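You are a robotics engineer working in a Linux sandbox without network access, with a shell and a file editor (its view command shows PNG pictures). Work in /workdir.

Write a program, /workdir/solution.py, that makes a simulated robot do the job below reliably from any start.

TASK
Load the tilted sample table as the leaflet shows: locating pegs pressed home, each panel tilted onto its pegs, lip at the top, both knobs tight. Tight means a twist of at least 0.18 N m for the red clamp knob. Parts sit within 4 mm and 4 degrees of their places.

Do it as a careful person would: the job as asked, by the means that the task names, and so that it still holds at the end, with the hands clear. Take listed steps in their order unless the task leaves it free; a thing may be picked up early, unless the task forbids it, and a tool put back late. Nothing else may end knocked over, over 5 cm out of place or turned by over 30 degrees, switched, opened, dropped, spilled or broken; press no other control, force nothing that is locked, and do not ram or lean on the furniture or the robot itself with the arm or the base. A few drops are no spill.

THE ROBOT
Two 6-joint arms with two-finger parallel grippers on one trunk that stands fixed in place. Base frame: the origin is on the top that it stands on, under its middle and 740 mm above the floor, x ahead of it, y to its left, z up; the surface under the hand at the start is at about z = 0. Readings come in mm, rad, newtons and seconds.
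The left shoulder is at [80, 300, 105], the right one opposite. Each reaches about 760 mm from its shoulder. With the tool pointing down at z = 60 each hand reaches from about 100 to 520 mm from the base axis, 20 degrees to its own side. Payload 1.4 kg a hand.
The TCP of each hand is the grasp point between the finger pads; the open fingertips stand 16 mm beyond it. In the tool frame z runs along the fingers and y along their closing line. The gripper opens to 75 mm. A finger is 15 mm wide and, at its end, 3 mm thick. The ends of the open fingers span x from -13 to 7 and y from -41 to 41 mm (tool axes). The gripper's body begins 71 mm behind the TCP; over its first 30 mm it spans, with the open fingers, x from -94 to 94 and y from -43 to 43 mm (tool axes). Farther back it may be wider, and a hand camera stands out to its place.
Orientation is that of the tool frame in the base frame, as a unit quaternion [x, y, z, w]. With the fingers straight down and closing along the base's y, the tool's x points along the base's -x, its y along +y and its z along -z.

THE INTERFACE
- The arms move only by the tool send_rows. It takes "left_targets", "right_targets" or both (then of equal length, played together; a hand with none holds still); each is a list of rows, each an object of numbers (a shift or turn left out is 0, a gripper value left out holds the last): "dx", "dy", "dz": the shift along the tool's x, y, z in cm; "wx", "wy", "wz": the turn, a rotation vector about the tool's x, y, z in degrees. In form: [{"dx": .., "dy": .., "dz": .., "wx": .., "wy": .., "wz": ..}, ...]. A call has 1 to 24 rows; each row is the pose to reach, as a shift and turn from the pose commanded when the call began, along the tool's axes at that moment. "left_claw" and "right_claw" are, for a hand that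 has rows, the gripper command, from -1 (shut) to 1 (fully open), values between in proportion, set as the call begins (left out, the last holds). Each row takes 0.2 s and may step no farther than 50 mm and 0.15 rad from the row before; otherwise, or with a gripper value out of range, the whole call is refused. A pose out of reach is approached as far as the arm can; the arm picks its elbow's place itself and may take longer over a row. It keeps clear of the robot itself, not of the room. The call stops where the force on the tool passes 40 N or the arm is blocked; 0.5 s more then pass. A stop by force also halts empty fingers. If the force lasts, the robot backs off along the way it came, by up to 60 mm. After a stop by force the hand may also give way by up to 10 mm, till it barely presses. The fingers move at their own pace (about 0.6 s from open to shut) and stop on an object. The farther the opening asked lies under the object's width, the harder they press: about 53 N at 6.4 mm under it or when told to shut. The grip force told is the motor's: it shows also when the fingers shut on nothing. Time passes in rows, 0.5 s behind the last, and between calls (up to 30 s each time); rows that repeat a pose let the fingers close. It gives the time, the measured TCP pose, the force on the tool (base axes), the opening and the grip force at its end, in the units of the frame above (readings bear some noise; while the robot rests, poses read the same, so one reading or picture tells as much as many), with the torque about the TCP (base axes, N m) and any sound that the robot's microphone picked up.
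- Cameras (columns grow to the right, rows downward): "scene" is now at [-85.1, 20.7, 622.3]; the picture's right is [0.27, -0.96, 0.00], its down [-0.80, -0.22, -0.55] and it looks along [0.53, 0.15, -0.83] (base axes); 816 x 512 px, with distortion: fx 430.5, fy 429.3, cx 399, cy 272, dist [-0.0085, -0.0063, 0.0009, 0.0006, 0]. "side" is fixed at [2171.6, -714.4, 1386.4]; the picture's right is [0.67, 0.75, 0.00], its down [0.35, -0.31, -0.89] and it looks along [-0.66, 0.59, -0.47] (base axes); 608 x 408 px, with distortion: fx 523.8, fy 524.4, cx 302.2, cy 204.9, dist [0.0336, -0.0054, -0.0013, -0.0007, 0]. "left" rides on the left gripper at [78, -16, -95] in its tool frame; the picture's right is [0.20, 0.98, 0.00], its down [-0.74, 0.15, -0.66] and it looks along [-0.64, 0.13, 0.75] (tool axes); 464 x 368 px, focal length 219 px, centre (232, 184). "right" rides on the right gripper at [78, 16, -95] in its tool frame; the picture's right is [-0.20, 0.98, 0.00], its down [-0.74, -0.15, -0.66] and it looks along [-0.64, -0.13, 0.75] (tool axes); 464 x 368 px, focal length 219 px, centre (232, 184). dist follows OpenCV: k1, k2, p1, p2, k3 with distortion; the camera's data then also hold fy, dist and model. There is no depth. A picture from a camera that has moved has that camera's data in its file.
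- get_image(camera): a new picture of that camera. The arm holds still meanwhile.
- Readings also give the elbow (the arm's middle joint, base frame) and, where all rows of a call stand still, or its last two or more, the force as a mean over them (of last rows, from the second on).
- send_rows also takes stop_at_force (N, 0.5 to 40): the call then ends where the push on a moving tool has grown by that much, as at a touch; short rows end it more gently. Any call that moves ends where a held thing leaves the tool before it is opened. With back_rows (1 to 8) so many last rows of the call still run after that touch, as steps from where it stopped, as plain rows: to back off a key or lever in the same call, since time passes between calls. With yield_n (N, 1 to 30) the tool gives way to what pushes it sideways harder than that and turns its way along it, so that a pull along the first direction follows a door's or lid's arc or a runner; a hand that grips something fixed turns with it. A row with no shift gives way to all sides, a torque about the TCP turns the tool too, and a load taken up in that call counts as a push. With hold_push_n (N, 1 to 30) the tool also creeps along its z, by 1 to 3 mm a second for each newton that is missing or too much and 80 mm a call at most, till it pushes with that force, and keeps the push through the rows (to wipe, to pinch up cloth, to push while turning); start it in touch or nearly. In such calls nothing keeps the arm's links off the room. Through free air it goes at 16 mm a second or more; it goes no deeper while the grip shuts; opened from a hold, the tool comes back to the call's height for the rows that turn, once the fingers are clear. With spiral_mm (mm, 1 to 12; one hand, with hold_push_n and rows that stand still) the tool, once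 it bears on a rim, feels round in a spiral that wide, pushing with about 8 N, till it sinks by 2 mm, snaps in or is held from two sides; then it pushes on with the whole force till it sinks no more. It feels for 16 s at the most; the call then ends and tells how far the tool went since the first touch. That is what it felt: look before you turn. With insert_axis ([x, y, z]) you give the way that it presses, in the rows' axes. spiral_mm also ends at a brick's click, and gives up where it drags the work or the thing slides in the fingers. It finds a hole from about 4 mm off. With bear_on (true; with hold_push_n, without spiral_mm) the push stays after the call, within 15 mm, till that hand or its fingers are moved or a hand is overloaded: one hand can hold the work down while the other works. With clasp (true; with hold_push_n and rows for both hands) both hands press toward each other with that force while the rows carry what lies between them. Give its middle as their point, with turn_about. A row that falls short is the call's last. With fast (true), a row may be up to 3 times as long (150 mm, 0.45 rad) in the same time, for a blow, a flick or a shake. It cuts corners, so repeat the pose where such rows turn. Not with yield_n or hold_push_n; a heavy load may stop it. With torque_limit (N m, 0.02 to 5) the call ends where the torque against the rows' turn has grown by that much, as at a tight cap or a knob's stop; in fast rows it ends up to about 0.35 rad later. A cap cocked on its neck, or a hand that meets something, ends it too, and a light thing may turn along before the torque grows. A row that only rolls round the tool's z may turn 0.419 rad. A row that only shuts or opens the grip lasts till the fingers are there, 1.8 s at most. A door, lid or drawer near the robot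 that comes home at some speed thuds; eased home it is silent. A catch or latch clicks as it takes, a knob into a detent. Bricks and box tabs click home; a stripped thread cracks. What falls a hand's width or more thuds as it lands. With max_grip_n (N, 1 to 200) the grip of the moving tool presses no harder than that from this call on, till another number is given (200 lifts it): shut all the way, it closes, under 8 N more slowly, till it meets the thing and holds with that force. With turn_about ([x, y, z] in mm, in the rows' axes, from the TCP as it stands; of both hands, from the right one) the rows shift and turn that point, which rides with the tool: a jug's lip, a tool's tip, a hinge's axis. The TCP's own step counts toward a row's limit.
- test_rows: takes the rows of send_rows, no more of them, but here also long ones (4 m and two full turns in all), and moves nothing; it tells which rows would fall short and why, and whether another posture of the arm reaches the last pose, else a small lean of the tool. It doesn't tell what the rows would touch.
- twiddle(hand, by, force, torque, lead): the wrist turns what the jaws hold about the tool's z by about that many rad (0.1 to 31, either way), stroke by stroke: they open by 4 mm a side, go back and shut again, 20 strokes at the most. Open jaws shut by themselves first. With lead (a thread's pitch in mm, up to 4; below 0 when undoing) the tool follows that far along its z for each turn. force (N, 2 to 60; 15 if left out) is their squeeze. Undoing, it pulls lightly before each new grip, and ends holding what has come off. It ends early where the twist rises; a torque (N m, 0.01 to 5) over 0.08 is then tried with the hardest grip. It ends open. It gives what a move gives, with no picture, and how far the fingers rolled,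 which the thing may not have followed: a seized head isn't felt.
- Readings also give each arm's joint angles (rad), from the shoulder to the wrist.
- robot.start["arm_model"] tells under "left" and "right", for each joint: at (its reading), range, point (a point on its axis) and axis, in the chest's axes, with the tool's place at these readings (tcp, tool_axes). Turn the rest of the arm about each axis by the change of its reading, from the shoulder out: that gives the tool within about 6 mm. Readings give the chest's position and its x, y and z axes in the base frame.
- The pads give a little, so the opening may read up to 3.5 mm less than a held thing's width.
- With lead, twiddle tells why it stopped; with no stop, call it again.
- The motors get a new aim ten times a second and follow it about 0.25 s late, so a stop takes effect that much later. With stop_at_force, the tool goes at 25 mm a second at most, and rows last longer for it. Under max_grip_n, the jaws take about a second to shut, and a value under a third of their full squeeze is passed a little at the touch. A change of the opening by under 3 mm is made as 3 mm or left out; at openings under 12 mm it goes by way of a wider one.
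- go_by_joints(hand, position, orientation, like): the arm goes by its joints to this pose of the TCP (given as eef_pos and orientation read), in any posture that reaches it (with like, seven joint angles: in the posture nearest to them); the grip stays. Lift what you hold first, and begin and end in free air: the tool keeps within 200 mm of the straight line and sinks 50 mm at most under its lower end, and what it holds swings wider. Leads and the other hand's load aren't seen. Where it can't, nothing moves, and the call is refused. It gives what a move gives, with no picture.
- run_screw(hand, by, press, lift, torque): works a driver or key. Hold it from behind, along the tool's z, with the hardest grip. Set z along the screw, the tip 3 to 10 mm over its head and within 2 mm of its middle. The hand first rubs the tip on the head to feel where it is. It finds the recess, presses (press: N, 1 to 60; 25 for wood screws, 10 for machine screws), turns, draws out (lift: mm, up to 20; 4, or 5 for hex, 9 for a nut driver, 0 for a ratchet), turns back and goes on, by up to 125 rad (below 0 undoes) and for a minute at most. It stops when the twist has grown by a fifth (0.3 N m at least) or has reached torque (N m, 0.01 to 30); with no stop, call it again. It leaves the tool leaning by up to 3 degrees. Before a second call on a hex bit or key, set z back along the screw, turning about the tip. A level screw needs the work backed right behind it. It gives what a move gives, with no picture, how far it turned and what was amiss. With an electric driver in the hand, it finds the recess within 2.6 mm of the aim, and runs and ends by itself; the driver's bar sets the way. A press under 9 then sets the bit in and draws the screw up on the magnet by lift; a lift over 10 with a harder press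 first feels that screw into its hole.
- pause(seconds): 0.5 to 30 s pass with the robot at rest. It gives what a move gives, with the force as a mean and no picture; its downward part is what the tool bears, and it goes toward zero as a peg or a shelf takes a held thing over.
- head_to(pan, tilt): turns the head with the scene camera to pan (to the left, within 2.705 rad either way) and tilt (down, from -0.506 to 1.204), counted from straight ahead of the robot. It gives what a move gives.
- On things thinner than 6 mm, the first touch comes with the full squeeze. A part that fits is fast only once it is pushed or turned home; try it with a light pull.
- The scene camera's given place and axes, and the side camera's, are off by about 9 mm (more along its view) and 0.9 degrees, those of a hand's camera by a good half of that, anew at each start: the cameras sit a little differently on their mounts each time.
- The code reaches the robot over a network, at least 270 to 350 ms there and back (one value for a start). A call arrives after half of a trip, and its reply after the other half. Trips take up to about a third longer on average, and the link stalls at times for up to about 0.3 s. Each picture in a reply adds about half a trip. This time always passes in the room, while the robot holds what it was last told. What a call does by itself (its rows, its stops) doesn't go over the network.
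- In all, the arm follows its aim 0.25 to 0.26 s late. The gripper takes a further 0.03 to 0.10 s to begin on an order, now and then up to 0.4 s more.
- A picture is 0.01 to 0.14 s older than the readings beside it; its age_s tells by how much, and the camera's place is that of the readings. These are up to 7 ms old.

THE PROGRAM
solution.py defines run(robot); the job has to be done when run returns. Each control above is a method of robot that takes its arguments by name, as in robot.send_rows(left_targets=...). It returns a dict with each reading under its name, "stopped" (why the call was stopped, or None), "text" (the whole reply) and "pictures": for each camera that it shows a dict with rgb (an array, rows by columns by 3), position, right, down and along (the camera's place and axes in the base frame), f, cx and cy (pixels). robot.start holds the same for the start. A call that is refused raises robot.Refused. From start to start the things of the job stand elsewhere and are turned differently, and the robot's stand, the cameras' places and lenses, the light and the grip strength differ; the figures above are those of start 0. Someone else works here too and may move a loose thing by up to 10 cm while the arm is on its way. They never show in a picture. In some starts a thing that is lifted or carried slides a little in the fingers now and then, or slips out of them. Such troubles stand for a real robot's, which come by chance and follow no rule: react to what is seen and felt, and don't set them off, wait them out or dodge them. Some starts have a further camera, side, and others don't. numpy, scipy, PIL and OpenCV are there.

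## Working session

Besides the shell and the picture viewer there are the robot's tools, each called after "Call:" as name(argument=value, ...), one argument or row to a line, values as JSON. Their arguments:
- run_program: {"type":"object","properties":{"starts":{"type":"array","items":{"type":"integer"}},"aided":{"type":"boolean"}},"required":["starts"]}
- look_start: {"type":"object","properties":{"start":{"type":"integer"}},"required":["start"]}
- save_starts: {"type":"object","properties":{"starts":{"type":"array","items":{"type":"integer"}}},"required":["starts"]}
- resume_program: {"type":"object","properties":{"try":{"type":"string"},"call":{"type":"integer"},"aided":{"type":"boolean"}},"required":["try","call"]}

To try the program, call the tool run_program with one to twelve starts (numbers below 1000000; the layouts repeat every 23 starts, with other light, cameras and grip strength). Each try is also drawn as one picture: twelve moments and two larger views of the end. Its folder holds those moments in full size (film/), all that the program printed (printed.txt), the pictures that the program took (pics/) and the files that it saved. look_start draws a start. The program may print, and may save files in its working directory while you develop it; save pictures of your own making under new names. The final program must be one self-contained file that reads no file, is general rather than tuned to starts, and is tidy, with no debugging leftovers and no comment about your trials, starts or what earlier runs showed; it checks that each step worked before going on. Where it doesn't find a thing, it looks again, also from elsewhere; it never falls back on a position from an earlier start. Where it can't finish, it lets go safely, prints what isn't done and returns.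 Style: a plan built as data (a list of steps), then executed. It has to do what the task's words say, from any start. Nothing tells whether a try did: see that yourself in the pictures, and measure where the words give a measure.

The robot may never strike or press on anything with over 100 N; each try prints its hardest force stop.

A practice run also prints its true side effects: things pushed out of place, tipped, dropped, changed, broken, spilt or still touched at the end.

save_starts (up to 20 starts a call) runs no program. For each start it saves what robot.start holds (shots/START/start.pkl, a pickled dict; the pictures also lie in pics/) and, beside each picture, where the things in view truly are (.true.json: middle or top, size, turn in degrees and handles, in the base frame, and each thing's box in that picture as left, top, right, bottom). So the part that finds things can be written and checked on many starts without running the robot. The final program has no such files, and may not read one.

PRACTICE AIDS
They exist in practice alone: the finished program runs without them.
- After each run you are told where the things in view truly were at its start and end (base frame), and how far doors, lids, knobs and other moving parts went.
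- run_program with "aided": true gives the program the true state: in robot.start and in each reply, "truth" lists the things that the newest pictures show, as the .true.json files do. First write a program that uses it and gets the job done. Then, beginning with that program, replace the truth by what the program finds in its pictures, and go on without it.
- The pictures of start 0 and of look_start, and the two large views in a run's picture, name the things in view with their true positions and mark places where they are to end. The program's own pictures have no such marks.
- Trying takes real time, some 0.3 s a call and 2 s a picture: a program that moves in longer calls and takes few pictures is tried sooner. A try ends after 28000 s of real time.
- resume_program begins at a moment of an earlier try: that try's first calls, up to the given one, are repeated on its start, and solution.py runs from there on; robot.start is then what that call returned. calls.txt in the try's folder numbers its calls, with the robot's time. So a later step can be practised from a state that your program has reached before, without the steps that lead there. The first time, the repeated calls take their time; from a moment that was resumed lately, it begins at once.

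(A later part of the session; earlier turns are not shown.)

Call:
run_program(
  starts=[71,94,85,108,77,100,69,88,104,89,79,83],
)

```text
start 71: the program did not end by itself; ended at 1086 s after 504 calls; force stops 0; side effects: none; picture: runs/048_start71/film.png
truly, at the start (base frame, mm): silver sample panel middle [270.0, 357.0, 41.0], turned -85.0 degrees; gold sample panel middle [486.0, 462.0, 41.0], turned -99.0 degrees; black sample panel middle [609.0, -66.0, 41.0], turned -91.0 degrees; white locating peg middle [294.0, 48.0, 10.0], turned -20.0 degrees; white locating peg middle [312.0, -46.0, 10.0], turned -161.0 degrees; white locating peg middle [114.0, -56.0, 10.0], turned 158.0 degrees; white locating peg middle [439.0, -116.0, 10.0], turned 97.0 degrees; white locating peg middle [209.0, -175.0, 10.0], turned 91.0 degrees; white locating peg middle [342.0, -222.0, 25.0], turned -90.0 degrees; red clamp knob middle [428.0, -207.0, 13.0], turned 49.0 degrees; red clamp knob middle [425.0, -274.0, 13.0], turned 169.0 degrees; panel rest middle [270.0, 357.0, 15.0], turned -85.0 degrees; peg block middle [315.0, -170.0, 10.0], turned -90.0 degrees; panel rest middle [486.0, 462.0, 15.0], turned -99.0 degrees; panel rest middle [609.0, -66.0, 15.0], turned -91.0 degrees; batch tag carton middle [750.0, -485.0, 45.0], turned -101.0 degrees
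truly, at the end (base frame, mm): silver sample panel middle [432.0, 23.0, 133.0], turned -90.0 degrees; gold sample panel middle [432.0, 277.0, 133.0], turned -90.0 degrees; black sample panel middle [432.0, 151.0, 133.0], turned -90.0 degrees; white locating peg middle [379.0, 119.0, 67.0], turned -97.0 degrees; white locating peg middle [379.0, 245.0, 67.0], turned 48.0 degrees; white locating peg middle [378.0, 181.0, 67.0], turned -56.0 degrees; white locating peg middle [379.0, 307.0, 67.0], turned -153.0 degrees; white locating peg middle [378.0, 55.0, 67.0], turned -60.0 degrees; white locating peg middle [379.0, -7.0, 67.0], turned -51.0 degrees; red clamp knob middle [428.0, -207.0, 13.0], turned 49.0 degrees; red clamp knob middle [428.0, 213.0, 143.0], turned 77.0 degrees; panel rest middle [271.0, 357.0, 15.0], turned -85.0 degrees; panel rest middle [486.0, 462.0, 15.0], turned -99.0 degrees; panel rest middle [611.0, -66.0, 15.0], turned -90.0 degrees; peg block middle [315.0, -170.0, 10.0], turned -90.0 degrees

start 94: the program ran to its end; ended at 1454 s after 647 calls; force stops 0; side effects: none; picture: runs/048_start94/film.png
truly, at the start (base frame, mm): silver sample panel middle [270.0, 357.0, 41.0], turned -85.0 degrees; gold sample panel middle [486.0, 462.0, 41.0], turned -99.0 degrees; black sample panel middle [609.0, -66.0, 41.0], turned -91.0 degrees; white locating peg middle [312.0, -46.0, 10.0], turned -161.0 degrees; white locating peg middle [114.0, -56.0, 10.0], turned 158.0 degrees; white locating peg middle [439.0, -116.0, 10.0], turned 97.0 degrees; white locating peg middle [209.0, -175.0, 10.0], turned 91.0 degrees; white locating peg middle [342.0, -222.0, 25.0], turned -90.0 degrees; red clamp knob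 middle [428.0, -207.0, 13.0], turned 49.0 degrees; red clamp knob middle [425.0, -274.0, 13.0], turned 169.0 degrees; panel rest middle [270.0, 357.0, 15.0], turned -85.0 degrees; peg block middle [315.0, -170.0, 10.0], turned -90.0 degrees; panel rest middle [486.0, 462.0, 15.0], turned -99.0 degrees; panel rest middle [609.0, -66.0, 15.0], turned -91.0 degrees; batch tag carton middle [750.0, -485.0, 45.0], turned -101.0 degrees
truly, at the end (base frame, mm): silver sample panel middle [432.0, 24.0, 133.0], turned -90.0 degrees; gold sample panel middle [432.0, 277.0, 133.0], turned -90.0 degrees; black sample panel middle [432.0, 151.0, 133.0], turned -90.0 degrees; white locating peg middle [379.0, 119.0, 67.0], turned -96.0 degrees; white locating peg middle [379.0, 245.0, 67.0], turned -118.0 degrees; white locating peg middle [379.0, 55.0, 67.0], turned -61.0 degrees; white locating peg middle [379.0, 307.0, 67.0], turned -105.0 degrees; white locating peg middle [379.0, 181.0, 67.0], turned -91.0 degrees; white locating peg middle [378.0, -7.0, 67.0], turned -40.0 degrees; red clamp knob middle [433.0, 87.0, 139.0], turned 59.0 degrees; red clamp knob middle [433.0, 213.0, 139.0], turned 179.0 degrees; panel rest middle [270.0, 357.0, 15.0], turned -85.0 degrees; peg block middle [315.0, -170.0, 10.0], turned -90.0 degrees; panel rest middle [486.0, 462.0, 15.0], turned -99.0 degrees
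setbacks: ['"press peg 5 home": the fingers missed the peg.'] DONE

calls 647 pictures 89 cpu 98.6

start 85: the program ran to its end; ended at 1334 s after 576 calls; force stops 0; side effects: none; picture: runs/048_start85/film.png
truly, at the start (base frame, mm): silver sample panel middle [224.0, 361.0, 41.0], turned -90.0 degrees; gold sample panel middle [430.0, 427.0, 41.0], turned -93.0 degrees; black sample panel middle [624.0, -140.0, 41.0], turned -69.0 degrees; white locating peg middle [456.0, -205.0, 10.0], turned 153.0 degrees; white locating peg middle [164.0, -80.0, 25.0], turned -126.0 degrees; white locating peg middle [208.0, -112.0, 25.0], turned -126.0 degrees; white locating peg middle [298.0, -257.0, 10.0], turned 53.0 degrees; white locating peg middle [178.0, -154.0, 25.0], turned -126.0 degrees; red clamp knob middle [354.0, -387.0, 13.0], turned -23.0 degrees; red clamp knob middle [529.0, -306.0, 13.0], turned 0.0 degrees; panel rest middle [430.0, 427.0, 15.0], turned -93.0 degrees; panel rest middle [624.0, -140.0, 15.0], turned -69.0 degrees; peg block middle [186.0, -96.0, 10.0], turned -126.0 degrees; batch tag carton middle [750.0, -535.0, 45.0], turned -101.0 degrees; leaflet middle [702.0, 616.0, 133.0], turned -89.0 degrees
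truly, at the end (base frame, mm): silver sample panel middle [432.0, -25.0, 133.0], turned -90.0 degrees; gold sample panel middle [432.0, 228.0, 133.0], turned -90.0 degrees; black sample panel middle [432.0, 102.0, 133.0], turned -90.0 degrees; white locating peg middle [378.0, 69.0, 67.0], turned -101.0 degrees; white locating peg middle [379.0, 195.0, 67.0], turned -106.0 degrees; white locating peg middle [379.0, 5.0, 67.0], turned -109.0 degrees; white locating peg middle [378.0, -57.0, 67.0], turned -124.0 degrees; white locating peg middle [379.0, 257.0, 67.0], turned -88.0 degrees; white locating peg middle [379.0, 131.0, 67.0], turned 157.0 degrees; red clamp knob middle [433.0, 163.0, 139.0], turned 8.0 degrees; red clamp knob middle [433.0, 37.0, 139.0], turned 152.0 degrees; panel rest middle [224.0, 361.0, 15.0], turned -90.0 degrees; peg block middle [186.0, -96.0, 10.0], turned -126.0 degrees; panel rest middle [430.0, 427.0, 15.0], turned -93.0 degrees
setbacks: [] DONE

calls 576 pictures 75 cpu 80.6

start 108: the program ran to its end; ended at 1232 s after 542 calls; force stops 0; side effects: none; picture: runs/048_start108/film.png
truly, at the start (base frame, mm): silver sample panel middle [224.0, 361.0, 41.0], turned -90.0 degrees; gold sample panel middle [430.0, 427.0, 41.0], turned -93.0 degrees; black sample panel middle [624.0, -140.0, 41.0], turned -69.0 degrees; white locating peg middle [195.0, -38.0, 25.0], turned -126.0 degrees; white locating peg middle [456.0, -205.0, 10.0], turned 153.0 degrees; white locating peg middle [164.0, -80.0, 25.0], turned -126.0 degrees; white locating peg middle [208.0, -112.0, 25.0], turned -126.0 degrees; white locating peg middle [298.0, -257.0, 10.0], turned 53.0 degrees; white locating peg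 middle [178.0, -154.0, 25.0], turned -126.0 degrees; red clamp knob middle [354.0, -387.0, 13.0], turned -23.0 degrees; red clamp knob middle [529.0, -306.0, 13.0], turned 0.0 degrees; panel rest middle [430.0, 427.0, 15.0], turned -93.0 degrees; panel rest middle [224.0, 361.0, 15.0], turned -90.0 degrees; panel rest middle [624.0, -140.0, 15.0], turned -69.0 degrees; peg block middle [186.0, -96.0, 10.0], turned -126.0 degrees; batch tag carton middle [750.0, -535.0, 45.0], turned -101.0 degrees
truly, at the end (base frame, mm): silver sample panel middle [432.0, -26.0, 133.0], turned -90.0 degrees; gold sample panel middle [432.0, 227.0, 133.0], turned -90.0 degrees; black sample panel middle [432.0, 101.0, 133.0], turned -90.0 degrees; white locating peg middle [379.0, 69.0, 67.0], turned -108.0 degrees; white locating peg middle [379.0, 195.0, 67.0], turned -103.0 degrees; white locating peg middle [379.0, 5.0, 67.0], turned -125.0 degrees; white locating peg middle [379.0, -57.0, 67.0], turned -124.0 degrees; white locating peg middle [379.0, 257.0, 67.0], turned -119.0 degrees; white locating peg middle [379.0, 131.0, 67.0], turned 158.0 degrees; red clamp knob middle [433.0, 163.0, 139.0], turned 169.0 degrees; red clamp knob middle [433.0, 37.0, 139.0], turned 150.0 degrees; panel rest middle [224.0, 361.0, 15.0], turned -90.0 degrees; peg block middle [186.0, -96.0, 10.0], turned -126.0 degrees; panel rest middle [430.0, 427.0, 15.0], turned -93.0 degrees
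setbacks: ['"start the left knob": the fingers missed the knob.', '"start the left knob": the knob does not lie as it was seen.'] DONE

calls 542 pictures 77 cpu 83.1

start 77: the program ran to its end; ended at 1469 s after 690 calls; force stops 0; side effects: none; picture: runs/048_start77/film.png
truly, at the start (base frame, mm): silver sample panel middle [227.0, 288.0, 41.0], turned -74.0 degrees; gold sample panel middle [460.0, 451.0, 41.0], turned -61.0 degrees; black sample panel middle [597.0, -160.0, 41.0], turned -108.0 degrees; white locating peg middle [188.0, -28.0, 10.0], turned -119.0 degrees; white locating peg middle [391.0, -164.0, 10.0], turned -97.0 degrees; white locating peg middle [136.0, -178.0, 10.0], turned 123.0 degrees; white locating peg middle [378.0, -272.0, 10.0], turned -27.0 degrees; white locating peg middle [200.0, -215.0, 10.0], turned 90.0 degrees; white locating peg middle [372.0, -320.0, 10.0], turned 0.0 degrees; red clamp knob middle [540.0, -397.0, 13.0], turned 129.0 degrees; red clamp knob middle [444.0, -341.0, 13.0], turned -8.0 degrees; peg block middle [315.0, -220.0, 10.0], turned -90.0 degrees; panel rest middle [227.0, 288.0, 15.0], turned -74.0 degrees; panel rest middle [460.0, 451.0, 15.0], turned -61.0 degrees; panel rest middle [597.0, -160.0, 15.0], turned -108.0 degrees; leaflet middle [712.0, 538.0, 133.0], turned -95.0 degrees
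truly, at the end (base frame, mm): silver sample panel middle [432.0, -26.0, 133.0], turned -90.0 degrees; gold sample panel middle [432.0, 225.0, 133.0], turned -90.0 degrees; black sample panel middle [432.0, 99.0, 133.0], turned -91.0 degrees; white locating peg middle [379.0, 5.0, 67.0], turned -69.0 degrees; white locating peg middle [378.0, 195.0, 67.0], turned -95.0 degrees; white locating peg middle [378.0, 131.0, 67.0], turned -71.0 degrees; white locating peg middle [378.0, 257.0, 67.0], turned -86.0 degrees; white locating peg middle [379.0, -57.0, 67.0], turned -69.0 degrees; white locating peg middle [379.0, 69.0, 67.0], turned -70.0 degrees; red clamp knob middle [433.0, 37.0, 139.0], turned -69.0 degrees; red clamp knob middle [433.0, 163.0, 139.0], turned 32.0 degrees; panel rest middle [227.0, 288.0, 15.0], turned -74.0 degrees; peg block middle [315.0, -220.0, 10.0], turned -90.0 degrees; panel rest middle [460.0, 451.0, 15.0], turned -61.0 degrees
setbacks: ['"press peg 4 home": the right arm was stopped: out of reach.', '"press peg 4 home": the right arm was stopped: out of reach.', '"press peg 4 home": the right arm was stopped: out of reach.'] DONE

calls 690 pictures 92 cpu 106.0

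start 100: the program ran to its end; ended at 1796 s after 824 calls; force stops 0; side effects: none; picture: runs/048_start100/film.png
truly, at the start (base frame, mm): silver sample panel middle [227.0, 288.0, 41.0], turned -74.0 degrees; gold sample panel middle [460.0, 451.0, 41.0], turned -61.0 degrees; black sample panel middle [597.0, -160.0, 41.0], turned -108.0 degrees; white locating peg middle [391.0, -164.0, 10.0], turned -97.0 degrees; white locating peg middle [136.0, -178.0, 10.0], turned 123.0 degrees; white locating peg middle [378.0, -272.0, 10.0], turned -27.0 degrees; white locating peg middle [200.0, -215.0, 10.0], turned 90.0 degrees; white locating peg middle [372.0, -320.0, 10.0], turned 0.0 degrees; red clamp knob middle [540.0, -397.0, 13.0], turned 129.0 degrees; red clamp knob middle [444.0, -341.0, 13.0], turned -8.0 degrees; peg block middle [315.0, -220.0, 10.0], turned -90.0 degrees; panel rest middle [460.0, 451.0, 15.0], turned -61.0 degrees; panel rest middle [597.0, -160.0, 15.0], turned -108.0 degrees; leaflet middle [712.0, 538.0, 133.0], turned -95.0 degrees; batch tag carton middle [750.0, -535.0, 45.0], turned -101.0 degrees
truly, at the end (base frame, mm): silver sample panel middle [432.0, -26.0, 133.0], turned -90.0 degrees; gold sample panel middle [432.0, 226.0, 133.0], turned -90.0 degrees; black sample panel middle [432.0, 100.0, 133.0], turned -90.0 degrees; white locating peg middle [379.0, 5.0, 67.0], turned -69.0 degrees; white locating peg middle [379.0, 195.0, 67.0], turned -52.0 degrees; white locating peg middle [379.0, 131.0, 67.0], turned 172.0 degrees; white locating peg middle [379.0, 257.0, 67.0], turned -69.0 degrees; white locating peg middle [379.0, -57.0, 67.0], turned -69.0 degrees; white locating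 peg middle [379.0, 69.0, 67.0], turned -149.0 degrees; red clamp knob middle [433.0, 37.0, 139.0], turned -71.0 degrees; red clamp knob middle [433.0, 163.0, 139.0], turned 29.0 degrees; peg block middle [315.0, -220.0, 10.0], turned -90.0 degrees
setbacks: ['"press peg 5 home": the left hand cannot get at the peg.'] DONE

calls 824 pictures 90 cpu 92.5

start 69: the program ran to its end; ended at 1258 s after 562 calls; force stops 0; side effects: none; picture: runs/048_start69/film.png
truly, at the start (base frame, mm): silver sample panel middle [152.0, 460.0, 41.0], turned -122.0 degrees; gold sample panel middle [440.0, 510.0, 41.0], turned -112.0 degrees; black sample panel middle [523.0, -87.0, 41.0], turned -61.0 degrees; white locating peg middle [220.0, 33.0, 10.0], turned -3.0 degrees; white locating peg middle [277.0, 3.0, 10.0], turned -16.0 degrees; white locating peg middle [238.0, -120.0, 25.0], turned -90.0 degrees; white locating peg middle [292.0, -120.0, 25.0], turned -90.0 degrees; white locating peg middle [277.0, -253.0, 10.0], turned 42.0 degrees; white locating peg middle [292.0, -172.0, 25.0], turned -90.0 degrees; red clamp knob middle [417.0, -219.0, 13.0], turned -47.0 degrees; red clamp knob middle [435.0, -332.0, 13.0], turned -76.0 degrees; peg block middle [265.0, -120.0, 10.0], turned -90.0 degrees; panel rest middle [152.0, 460.0, 15.0], turned -122.0 degrees; panel rest middle [523.0, -87.0, 15.0], turned -61.0 degrees; panel rest middle [440.0, 510.0, 15.0], turned -112.0 degrees; batch tag carton middle [700.0, -435.0, 45.0], turned -101.0 degrees
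truly, at the end (base frame, mm): silver sample panel middle [382.0, 74.0, 133.0], turned -90.0 degrees; gold sample panel middle [382.0, 326.0, 133.0], turned -90.0 degrees; black sample panel middle [382.0, 200.0, 133.0], turned -90.0 degrees; white locating peg middle [329.0, 231.0, 67.0], turned -90.0 degrees; white locating peg middle [328.0, 295.0, 67.0], turned -69.0 degrees; white locating peg middle [329.0, 105.0, 67.0], turned -119.0 degrees; white locating peg middle [329.0, 169.0, 67.0], turned -61.0 degrees; white locating peg middle [329.0, 357.0, 67.0], turned -57.0 degrees; white locating peg middle [329.0, 43.0, 67.0], turned -140.0 degrees; red clamp knob middle [383.0, 263.0, 139.0], turned -36.0 degrees; red clamp knob middle [383.0, 137.0, 139.0], turned 125.0 degrees; panel rest middle [152.0, 460.0, 15.0], turned -122.0 degrees; peg block middle [265.0, -120.0, 10.0], turned -90.0 degrees; panel rest middle [440.0, 510.0, 15.0], turned -112.0 degrees
setbacks: [] DONE

calls 562 pictures 76 cpu 77.2

start 88: the program ran to its end; ended at 1602 s after 692 calls; force stops 0; side effects: none; picture: runs/048_start88/film.png
truly, at the start (base frame, mm): silver sample panel middle [271.0, 353.0, 41.0], turned -90.0 degrees; gold sample panel middle [443.0, 384.0, 41.0], turned -82.0 degrees; black sample panel middle [599.0, -115.0, 41.0], turned -126.0 degrees; white locating peg middle [332.0, 20.0, 10.0], turned -83.0 degrees; white locating peg middle [331.0, -170.0, 25.0], turned -91.0 degrees; white locating peg middle [129.0, -168.0, 10.0], turned -70.0 degrees; white locating peg middle [330.0, -222.0, 25.0], turned -91.0 degrees; white locating peg middle [175.0, -234.0, 10.0], turned -39.0 degrees; white locating peg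 middle [409.0, -202.0, 10.0], turned -101.0 degrees; red clamp knob middle [334.0, -367.0, 13.0], turned -24.0 degrees; red clamp knob middle [508.0, -317.0, 13.0], turned 47.0 degrees; panel rest middle [271.0, 353.0, 15.0], turned -90.0 degrees; peg block middle [303.0, -222.0, 10.0], turned -91.0 degrees; panel rest middle [443.0, 384.0, 15.0], turned -82.0 degrees; panel rest middle [599.0, -115.0, 15.0], turned -126.0 degrees; batch tag carton middle [750.0, -535.0, 45.0], turned -101.0 degrees
truly, at the end (base frame, mm): silver sample panel middle [432.0, -26.0, 133.0], turned -90.0 degrees; gold sample panel middle [432.0, 228.0, 133.0], turned -90.0 degrees; black sample panel middle [432.0, 101.0, 133.0], turned -90.0 degrees; white locating peg middle [379.0, 257.0, 67.0], turned 44.0 degrees; white locating peg middle [379.0, 5.0, 67.0], turned -168.0 degrees; white locating peg middle [379.0, 195.0, 67.0], turned 71.0 degrees; white locating peg middle [378.0, -57.0, 67.0], turned 178.0 degrees; white locating peg middle [379.0, 131.0, 67.0], turned 43.0 degrees; white locating peg middle [379.0, 69.0, 67.0], turned -73.0 degrees; red clamp knob middle [433.0, 163.0, 139.0], turned -19.0 degrees; red clamp knob middle [433.0, 37.0, 139.0], turned -166.0 degrees; panel rest middle [271.0, 353.0, 15.0], turned -90.0 degrees; peg block middle [304.0, -221.0, 10.0], turned -91.0 degrees; panel rest middle [443.0, 385.0, 15.0], turned -82.0 degrees
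setbacks: ['"press peg 4 home": the right hand cannot get at the peg.'] DONE

calls 692 pictures 98 cpu 120.0

start 104: the program ran to its end; ended at 1409 s after 622 calls; force stops 0; side effects: none; picture: runs/048_start104/film.png
truly, at the start (base frame, mm): silver sample panel middle [255.0, 355.0, 41.0], turned -128.0 degrees; gold sample panel middle [471.0, 330.0, 41.0], turned -99.0 degrees; black sample panel middle [504.0, -269.0, 41.0], turned -90.0 degrees; white locating peg middle [305.0, -61.0, 10.0], turned 173.0 degrees; white locating peg middle [254.0, -101.0, 10.0], turned 62.0 degrees; white locating peg middle [195.0, -205.0, 25.0], turned -79.0 degrees; white locating peg middle [369.0, -246.0, 10.0], turned 48.0 degrees; white locating peg middle [204.0, -256.0, 25.0], turned -79.0 degrees; white locating peg middle [257.0, -246.0, 25.0], turned -79.0 degrees; red clamp knob middle [435.0, -377.0, 13.0], turned -170.0 degrees; red clamp knob middle [703.0, -395.0, 13.0], turned -41.0 degrees; panel rest middle [471.0, 330.0, 15.0], turned -99.0 degrees; panel rest middle [504.0, -269.0, 15.0], turned -90.0 degrees; panel rest middle [255.0, 355.0, 15.0], turned -128.0 degrees; peg block middle [221.0, -200.0, 10.0], turned -79.0 degrees; leaflet middle [723.0, 422.0, 133.0], turned -89.0 degrees
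truly, at the end (base frame, mm): silver sample panel middle [432.0, -76.0, 133.0], turned -90.0 degrees; gold sample panel middle [432.0, 177.0, 133.0], turned -90.0 degrees; black sample panel middle [432.0, 51.0, 133.0], turned -90.0 degrees; white locating peg middle [379.0, 145.0, 67.0], turned -89.0 degrees; white locating peg middle [378.0, 207.0, 67.0], turned -98.0 degrees; white locating peg middle [379.0, -45.0, 67.0], turned -111.0 degrees; white locating peg middle [378.0, 81.0, 67.0], turned -83.0 degrees; white locating peg middle [379.0, 19.0, 67.0], turned -89.0 degrees; white locating peg middle [379.0, -107.0, 67.0], turned -51.0 degrees; red clamp knob middle [433.0, 113.0, 139.0], turned -128.0 degrees; red clamp knob middle [433.0, -13.0, 139.0], turned -70.0 degrees; peg block middle [221.0, -200.0, 10.0], turned -79.0 degrees; panel rest middle [255.0, 355.0, 15.0], turned -128.0 degrees; panel rest middle [471.0, 330.0, 15.0], turned -100.0 degrees; panel rest middle [504.0, -269.0, 15.0], turned -90.0 degrees
setbacks: ['"press peg 1 home": the peg does not keep still.', '"press peg 1 home": the right hand cannot get at the peg.', '"press peg 1 home": the peg does not lie as it was seen.', '"start the right knob": the knob does not lie as it was seen.'] DONE

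calls 622 pictures 91 cpu 106.6

start 89: the program ran to its end; ended at 1322 s after 585 calls; force stops 0; side effects: none; picture: runs/048_start89/film.png
truly, at the start (base frame, mm): silver sample panel middle [240.0, 305.0, 41.0], turned -125.0 degrees; gold sample panel middle [468.0, 389.0, 41.0], turned -58.0 degrees; black sample panel middle [597.0, -131.0, 41.0], turned -114.0 degrees; white locating peg middle [442.0, -160.0, 10.0], turned 118.0 degrees; white locating peg middle [321.0, -38.0, 10.0], turned -103.0 degrees; white locating peg middle [263.0, -234.0, 10.0], turned -93.0 degrees; white locating peg middle [420.0, -238.0, 10.0], turned 56.0 degrees; white locating peg middle [132.0, -127.0, 25.0], turned -118.0 degrees; white locating peg middle [180.0, -152.0, 25.0], turned -118.0 degrees; red clamp knob middle [351.0, -312.0, 13.0], turned 61.0 degrees; red clamp knob middle [402.0, -403.0, 13.0], turned -154.0 degrees; panel rest middle [240.0, 305.0, 15.0], turned -125.0 degrees; panel rest middle [468.0, 389.0, 15.0], turned -58.0 degrees; panel rest middle [597.0, -131.0, 15.0], turned -114.0 degrees; peg block middle [180.0, -94.0, 10.0], turned -118.0 degrees; batch tag carton middle [750.0, -535.0, 45.0], turned -101.0 degrees
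truly, at the end (base frame, mm): silver sample panel middle [432.0, -24.0, 133.0], turned -90.0 degrees; gold sample panel middle [432.0, 227.0, 133.0], turned -90.0 degrees; black sample panel middle [432.0, 100.0, 133.0], turned -90.0 degrees; white locating peg middle [379.0, 195.0, 67.0], turned -133.0 degrees; white locating peg middle [379.0, 257.0, 67.0], turned -81.0 degrees; white locating peg middle [379.0, 69.0, 67.0], turned -72.0 degrees; white locating peg middle [379.0, 131.0, 67.0], turned -59.0 degrees; white locating peg middle [379.0, 5.0, 67.0], turned 167.0 degrees; white locating peg middle [379.0, -57.0, 67.0], turned -137.0 degrees; red clamp knob middle [433.0, 163.0, 139.0], turned 70.0 degrees; red clamp knob middle [433.0, 37.0, 139.0], turned -6.0 degrees; panel rest middle [240.0, 305.0, 15.0], turned -125.0 degrees; peg block middle [180.0, -94.0, 10.0], turned -118.0 degrees; panel rest middle [468.0, 388.0, 15.0], turned -58.0 degrees
setbacks: ['"press peg 4 home": the peg does not lie as it was seen.'] DONE

calls 585 pictures 81 cpu 89.1

start 79: the program ran to its end; ended at 1432 s after 664 calls; force stops 0; side effects: none; picture: runs/048_start79/film.png
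truly, at the start (base frame, mm): silver sample panel middle [264.0, 364.0, 41.0], turned -60.0 degrees; gold sample panel middle [479.0, 417.0, 41.0], turned -97.0 degrees; black sample panel middle [584.0, -175.0, 41.0], turned -119.0 degrees; white locating peg middle [175.0, -114.0, 10.0], turned 76.0 degrees; white locating peg middle [251.0, 44.0, 10.0], turned 93.0 degrees; white locating peg middle [228.0, -125.0, 10.0], turned 12.0 degrees; white locating peg middle [346.0, -176.0, 25.0], turned -88.0 degrees; white locating peg middle [120.0, -149.0, 10.0], turned 174.0 degrees; white locating peg middle [348.0, -228.0, 25.0], turned -88.0 degrees; red clamp knob middle [448.0, -151.0, 13.0], turned -144.0 degrees; red clamp knob middle [422.0, -306.0, 13.0], turned -99.0 degrees; peg block middle [319.0, -177.0, 10.0], turned -88.0 degrees; panel rest middle [264.0, 364.0, 15.0], turned -60.0 degrees; panel rest middle [479.0, 417.0, 15.0], turned -97.0 degrees; panel rest middle [584.0, -175.0, 15.0], turned -119.0 degrees; batch tag carton middle [750.0, -485.0, 45.0], turned -101.0 degrees
truly, at the end (base frame, mm): silver sample panel middle [432.0, 23.0, 133.0], turned -90.0 degrees; gold sample panel middle [432.0, 274.0, 133.0], turned -90.0 degrees; black sample panel middle [432.0, 152.0, 133.0], turned -90.0 degrees; white locating peg middle [379.0, 245.0, 67.0], turned 30.0 degrees; white locating peg middle [379.0, 307.0, 67.0], turned 70.0 degrees; white locating peg middle [378.0, 181.0, 67.0], turned -87.0 degrees; white locating peg middle [378.0, 55.0, 67.0], turned -50.0 degrees; white locating peg middle [378.0, 119.0, 67.0], turned -97.0 degrees; white locating peg middle [378.0, -7.0, 67.0], turned -38.0 degrees; red clamp knob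 middle [433.0, 87.0, 139.0], turned 31.0 degrees; red clamp knob middle [433.0, 213.0, 139.0], turned -74.0 degrees; panel rest middle [264.0, 364.0, 15.0], turned -60.0 degrees; peg block middle [319.0, -177.0, 10.0], turned -88.0 degrees; panel rest middle [481.0, 416.0, 15.0], turned -97.0 degrees
setbacks: ['"start the right knob": the fingers missed the knob.', '"start the right knob": the knob does not lie as it was seen.'] DONE

calls 664 pictures 84 cpu 89.6

start 83: the program ran to its end; ended at 1266 s after 564 calls; force stops 0; side effects: none; picture: runs/048_start83/film.png
truly, at the start (base frame, mm): silver sample panel middle [222.0, 279.0, 41.0], turned -56.0 degrees; gold sample panel middle [392.0, 453.0, 41.0], turned -102.0 degrees; black sample panel middle [484.0, -189.0, 41.0], turned -76.0 degrees; white locating peg middle [116.0, -86.0, 25.0], turned -68.0 degrees; white locating peg middle [294.0, -114.0, 10.0], turned -20.0 degrees; white locating peg middle [135.0, -134.0, 25.0], turned -68.0 degrees; white locating peg middle [337.0, -205.0, 10.0], turned 81.0 degrees; white locating peg middle [285.0, -244.0, 10.0], turned 61.0 degrees; white locating peg middle [205.0, -162.0, 25.0], turned -68.0 degrees; red clamp knob middle [540.0, -303.0, 13.0], turned -120.0 degrees; red clamp knob middle [612.0, -287.0, 13.0], turned 165.0 degrees; panel rest middle [222.0, 279.0, 15.0], turned -56.0 degrees; panel rest middle [484.0, -189.0, 15.0], turned -76.0 degrees; panel rest middle [392.0, 453.0, 15.0], turned -102.0 degrees; peg block middle [160.0, -124.0, 10.0], turned -68.0 degrees; batch tag carton middle [700.0, -535.0, 45.0], turned -101.0 degrees
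truly, at the end (base frame, mm): silver sample panel middle [382.0, -25.0, 133.0], turned -90.0 degrees; gold sample panel middle [382.0, 224.0, 133.0], turned -90.0 degrees; black sample panel middle [382.0, 100.0, 133.0], turned -90.0 degrees; white locating peg middle [329.0, 5.0, 67.0], turned -103.0 degrees; white locating peg middle [329.0, 195.0, 67.0], turned -104.0 degrees; white locating peg middle [329.0, 69.0, 67.0], turned -129.0 degrees; white locating peg middle [328.0, 131.0, 67.0], turned -105.0 degrees; white locating peg middle [328.0, 257.0, 67.0], turned -101.0 degrees; white locating peg middle [329.0, -57.0, 67.0], turned -89.0 degrees; red clamp knob middle [383.0, 163.0, 139.0], turned 91.0 degrees; red clamp knob middle [383.0, 37.0, 139.0], turned 146.0 degrees; panel rest middle [222.0, 279.0, 15.0], turned -56.0 degrees; peg block middle [160.0, -124.0, 10.0], turned -68.0 degrees; panel rest middle [484.0, -189.0, 15.0], turned -76.0 degrees
setbacks: [] DONE

calls 564 pictures 76 cpu 86.8
```

```bash
cd /workdir; ls -la --time-style=full-iso runs/048_start71 runs/048_start94 | cut -c1-120; cat runs/048_start71/printed.txt | tail -20 | cut -c1-400; tail -12 runs/048_start71/calls.txt | cut -c1-260; for s in 94 85 108 77 100 69 88 104 89 79 83; do grep -- "^---\|--- " runs/048_start$s/out.txt | grep -o "real [0-9]*" | tail -5 | tr '\n' ' '; echo; done
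```

```text
runs/048_start71:
total 1448
drwxr-xr-x   4 agent agent    4096 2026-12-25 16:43:19.711875680 +0000 .
drwxr-xr-x 127 agent agent    4096 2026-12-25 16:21:05.651819412 +0000 ..
-rw-r--r--   1 agent agent   10975 1970-01-01 00:00:00.000000000 +0000 calls.txt
drwxr-xr-x   2 agent agent    4096 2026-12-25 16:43:19.679875679 +0000 film
-rw-r--r--   1 agent agent 1333001 1970-01-01 00:00:00.000000000 +0000 film.png
drwxr-xr-x   2 agent agent   12288 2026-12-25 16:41:33.730969750 +0000 pics
-rw-r--r--   1 agent agent       0 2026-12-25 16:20:35.024479813 +0000 printed.txt
-rw-r--r--   1 agent agent  106800 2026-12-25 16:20:34.471187148 +0000 solution.py

runs/048_start94:
total 50784
drwxr-xr-x   4 agent agent     4096 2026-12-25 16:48:14.000738015 +0000 .
drwxr-xr-x 127 agent agent     4096 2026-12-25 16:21:05.651819412 +0000 ..
-rw-r--r--   1 agent agent    14260 1970-01-01 00:00:00.000000000 +0000 calls.txt
drwxr-xr-x   2 agent agent     4096 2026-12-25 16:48:13.955888091 +0000 film
-rw-r--r--   1 agent agent  1401476 1970-01-01 00:00:00.000000000 +0000 film.png
-rw-r--r--   1 agent agent 50433452 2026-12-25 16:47:41.275886712 +0000 log.pkl
-rw-r--r--   1 agent agent     5639 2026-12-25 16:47:41.283575964 +0000 out.txt
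drwxr-xr-x   2 agent agent    12288 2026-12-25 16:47:41.174984556 +0000 pics
-rw-r--r--   1 agent agent       99 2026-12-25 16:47:41.283575964 +0000 printed.txt
-rw-r--r--   1 agent agent   106800 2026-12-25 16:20:06.377322103 +0000 solution.py
493 1055.0 s send_rows
494 1058.5 s send_rows
495 1060.1 s send_rows
496 1063.6 s send_rows
497 1065.9 s send_rows
498 1069.4 s send_rows
499 1071.1 s send_rows
500 1074.7 s send_rows
501 1076.9 s send_rows
502 1080.4 s send_rows
503 1082.1 s send_rows
504 1085.6 s send_rows
real 1128 real 1206 real 1421 real 1492 real 1651 
real 917 real 1005 real 1218 real 1428 real 1605 
real 903 real 1020 real 1221 real 1321 real 1493 
real 1263 real 1365 real 1515 real 1558 real 1714 
real 1573 real 1637 real 1801 real 1863 real 2069 
real 916 real 1004 real 1192 real 1282 real 1478 
real 1254 real 1376 real 1535 real 1646 real 1821 
real 1062 real 1141 real 1376 real 1461 real 1624 
real 988 real 1079 real 1270 real 1391 real 1554 
real 1082 real 1178 real 1397 real 1495 real 1651 
real 927 real 1036 real 1225 real 1319 real 1519 
```

View /workdir/runs/048_start71/film.png

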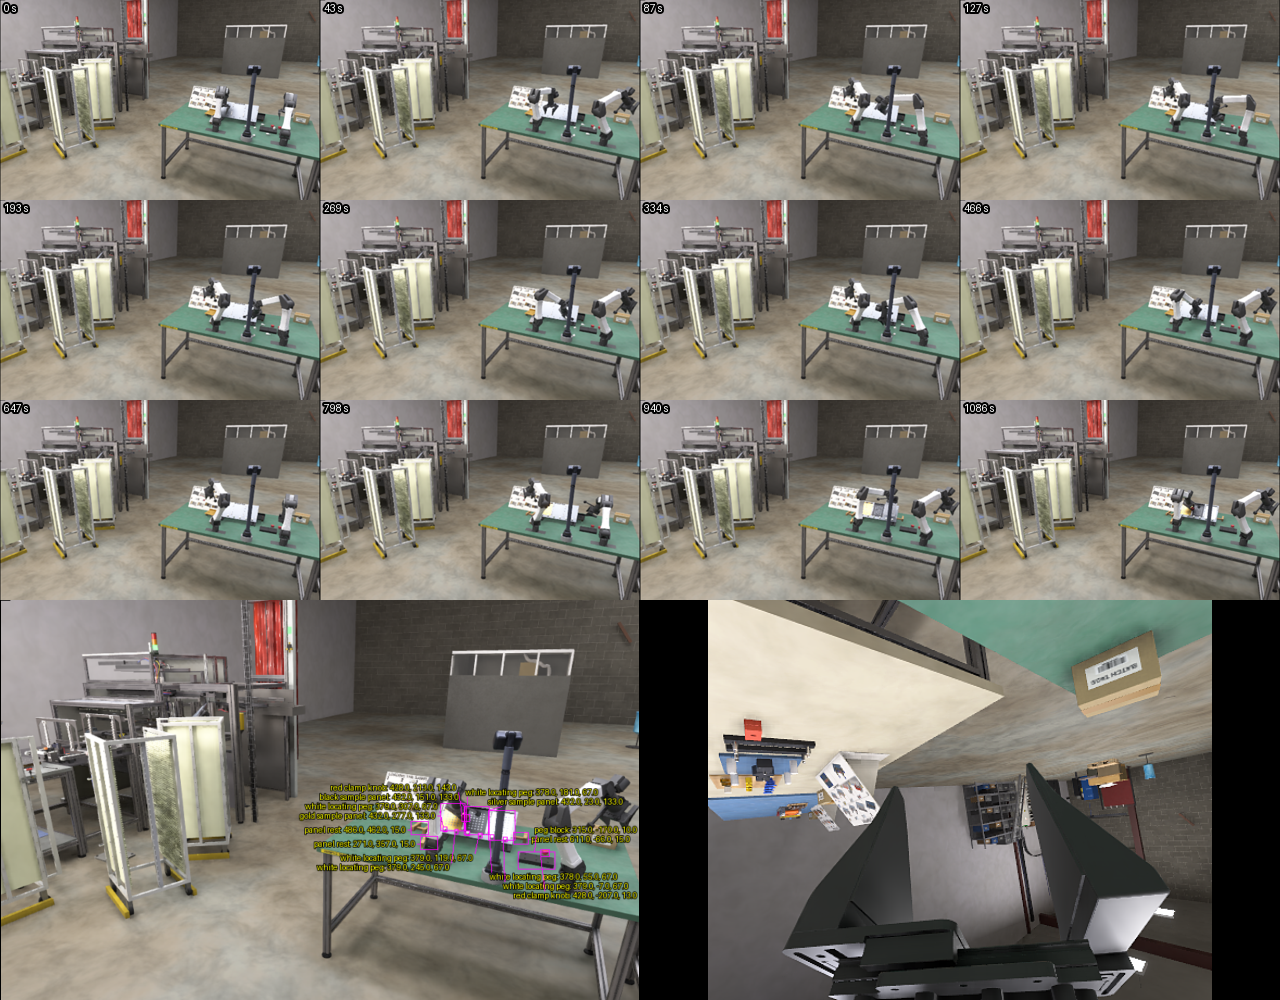

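```bash
cd /workdir && ls && cat build.py && wc -l src/*.py && ls runs | tail -15
```

```text
b_new.pkl
b_old.pkl
build.py
c1.pkl
c2.pkl
cal43.pkl
calls.py
collect.py
det.py
dev.py
devtail.py
e1.py
e2.py
e3.py
e4.py
e5.py
e6.py
e7.py
ed.py
exp
fit12.pkl
fit12b.pkl
fp.pkl
fp2.pkl
fr.py
g.py
geom.py
h1.pkl
h2.pkl
joints.pkl
layouts.pkl
lib0.py
m2.py
m3.py
maps.py
model.py
o1.pkl
o1.txt
o2.txt
o_a.pkl
o_b.pkl
pics
replay.py
runs
shots
show.py
sight.pkl
solution.py
src
src_041
src_043
src_044
src_045
src_046
src_048
src_bak1
start0
summ.py
t1.py
t10.py
t11.py
t12.py
t13.py
t14.py
t15.py
t16.py
t17.py
t18.py
t19.py
t2.py
t20.py
t21.py
t22.py
t23.py
t24.py
t25.py
t26.py
t27.py
t28.py
t29.py
t3.py
t30.py
t31.py
t32.py
t33.py
t34.py
t35.py
t36.py
t37.py
t38.py
t39.py
t4.py
t40.py
t41.py
t42.py
t43.py
t44.py
t45.py
t5.py
t50.py
t51.py
t52.py
t53.py
t54.py
t55.py
t56.py
t6.py
t7.py
t8.py
t9.py
tools.py
truth_all.txt
v
vis0.py
"""build.py final | build.py EXPERIMENT.py [RUN CALL]"""
import sys,glob,pickle
src=''.join(open(f).read() for f in sorted(glob.glob('/workdir/src/*.py')))
if sys.argv[1]=='final':
    src='\n'.join(l for l in src.split('\n') if not l.endswith('# dev'))
    open('/workdir/solution.py','w').write(src.rstrip()+'\n')
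else:
    res='None'
    if len(sys.argv)>2:
        d=pickle.load(open((glob.glob(f'/workdir/runs/{sys.argv[2]}/log.pkl') or glob.glob(f'/workdir/runs/{sys.argv[2]}*/log.pkl'))[0],'rb'));n=int(sys.argv[3])
        res=repr((n,d['ck'][n][1] if n in d['ck'] else d['end']))
    open('/workdir/solution.py','w').write(src+open('/workdir/devtail.py').read()+'\n'+open(sys.argv[1]).read()+f'\n_RESUME = {res}\n')
   120 src/a_geometry.py
   343 src/b_robot.py
   210 src/c_camera.py
   132 src/d_table.py
   342 src/d_things.py
   205 src/e_cell.py
   347 src/f_hands.py
   370 src/g_jobs.py
    74 src/h_plan.py
  2143 total
046_start77
046_start81
047_start62
048_start100
048_start104
048_start108
048_start69
048_start71
048_start77
048_start79
048_start83
048_start85
048_start88
048_start89
048_start94
```

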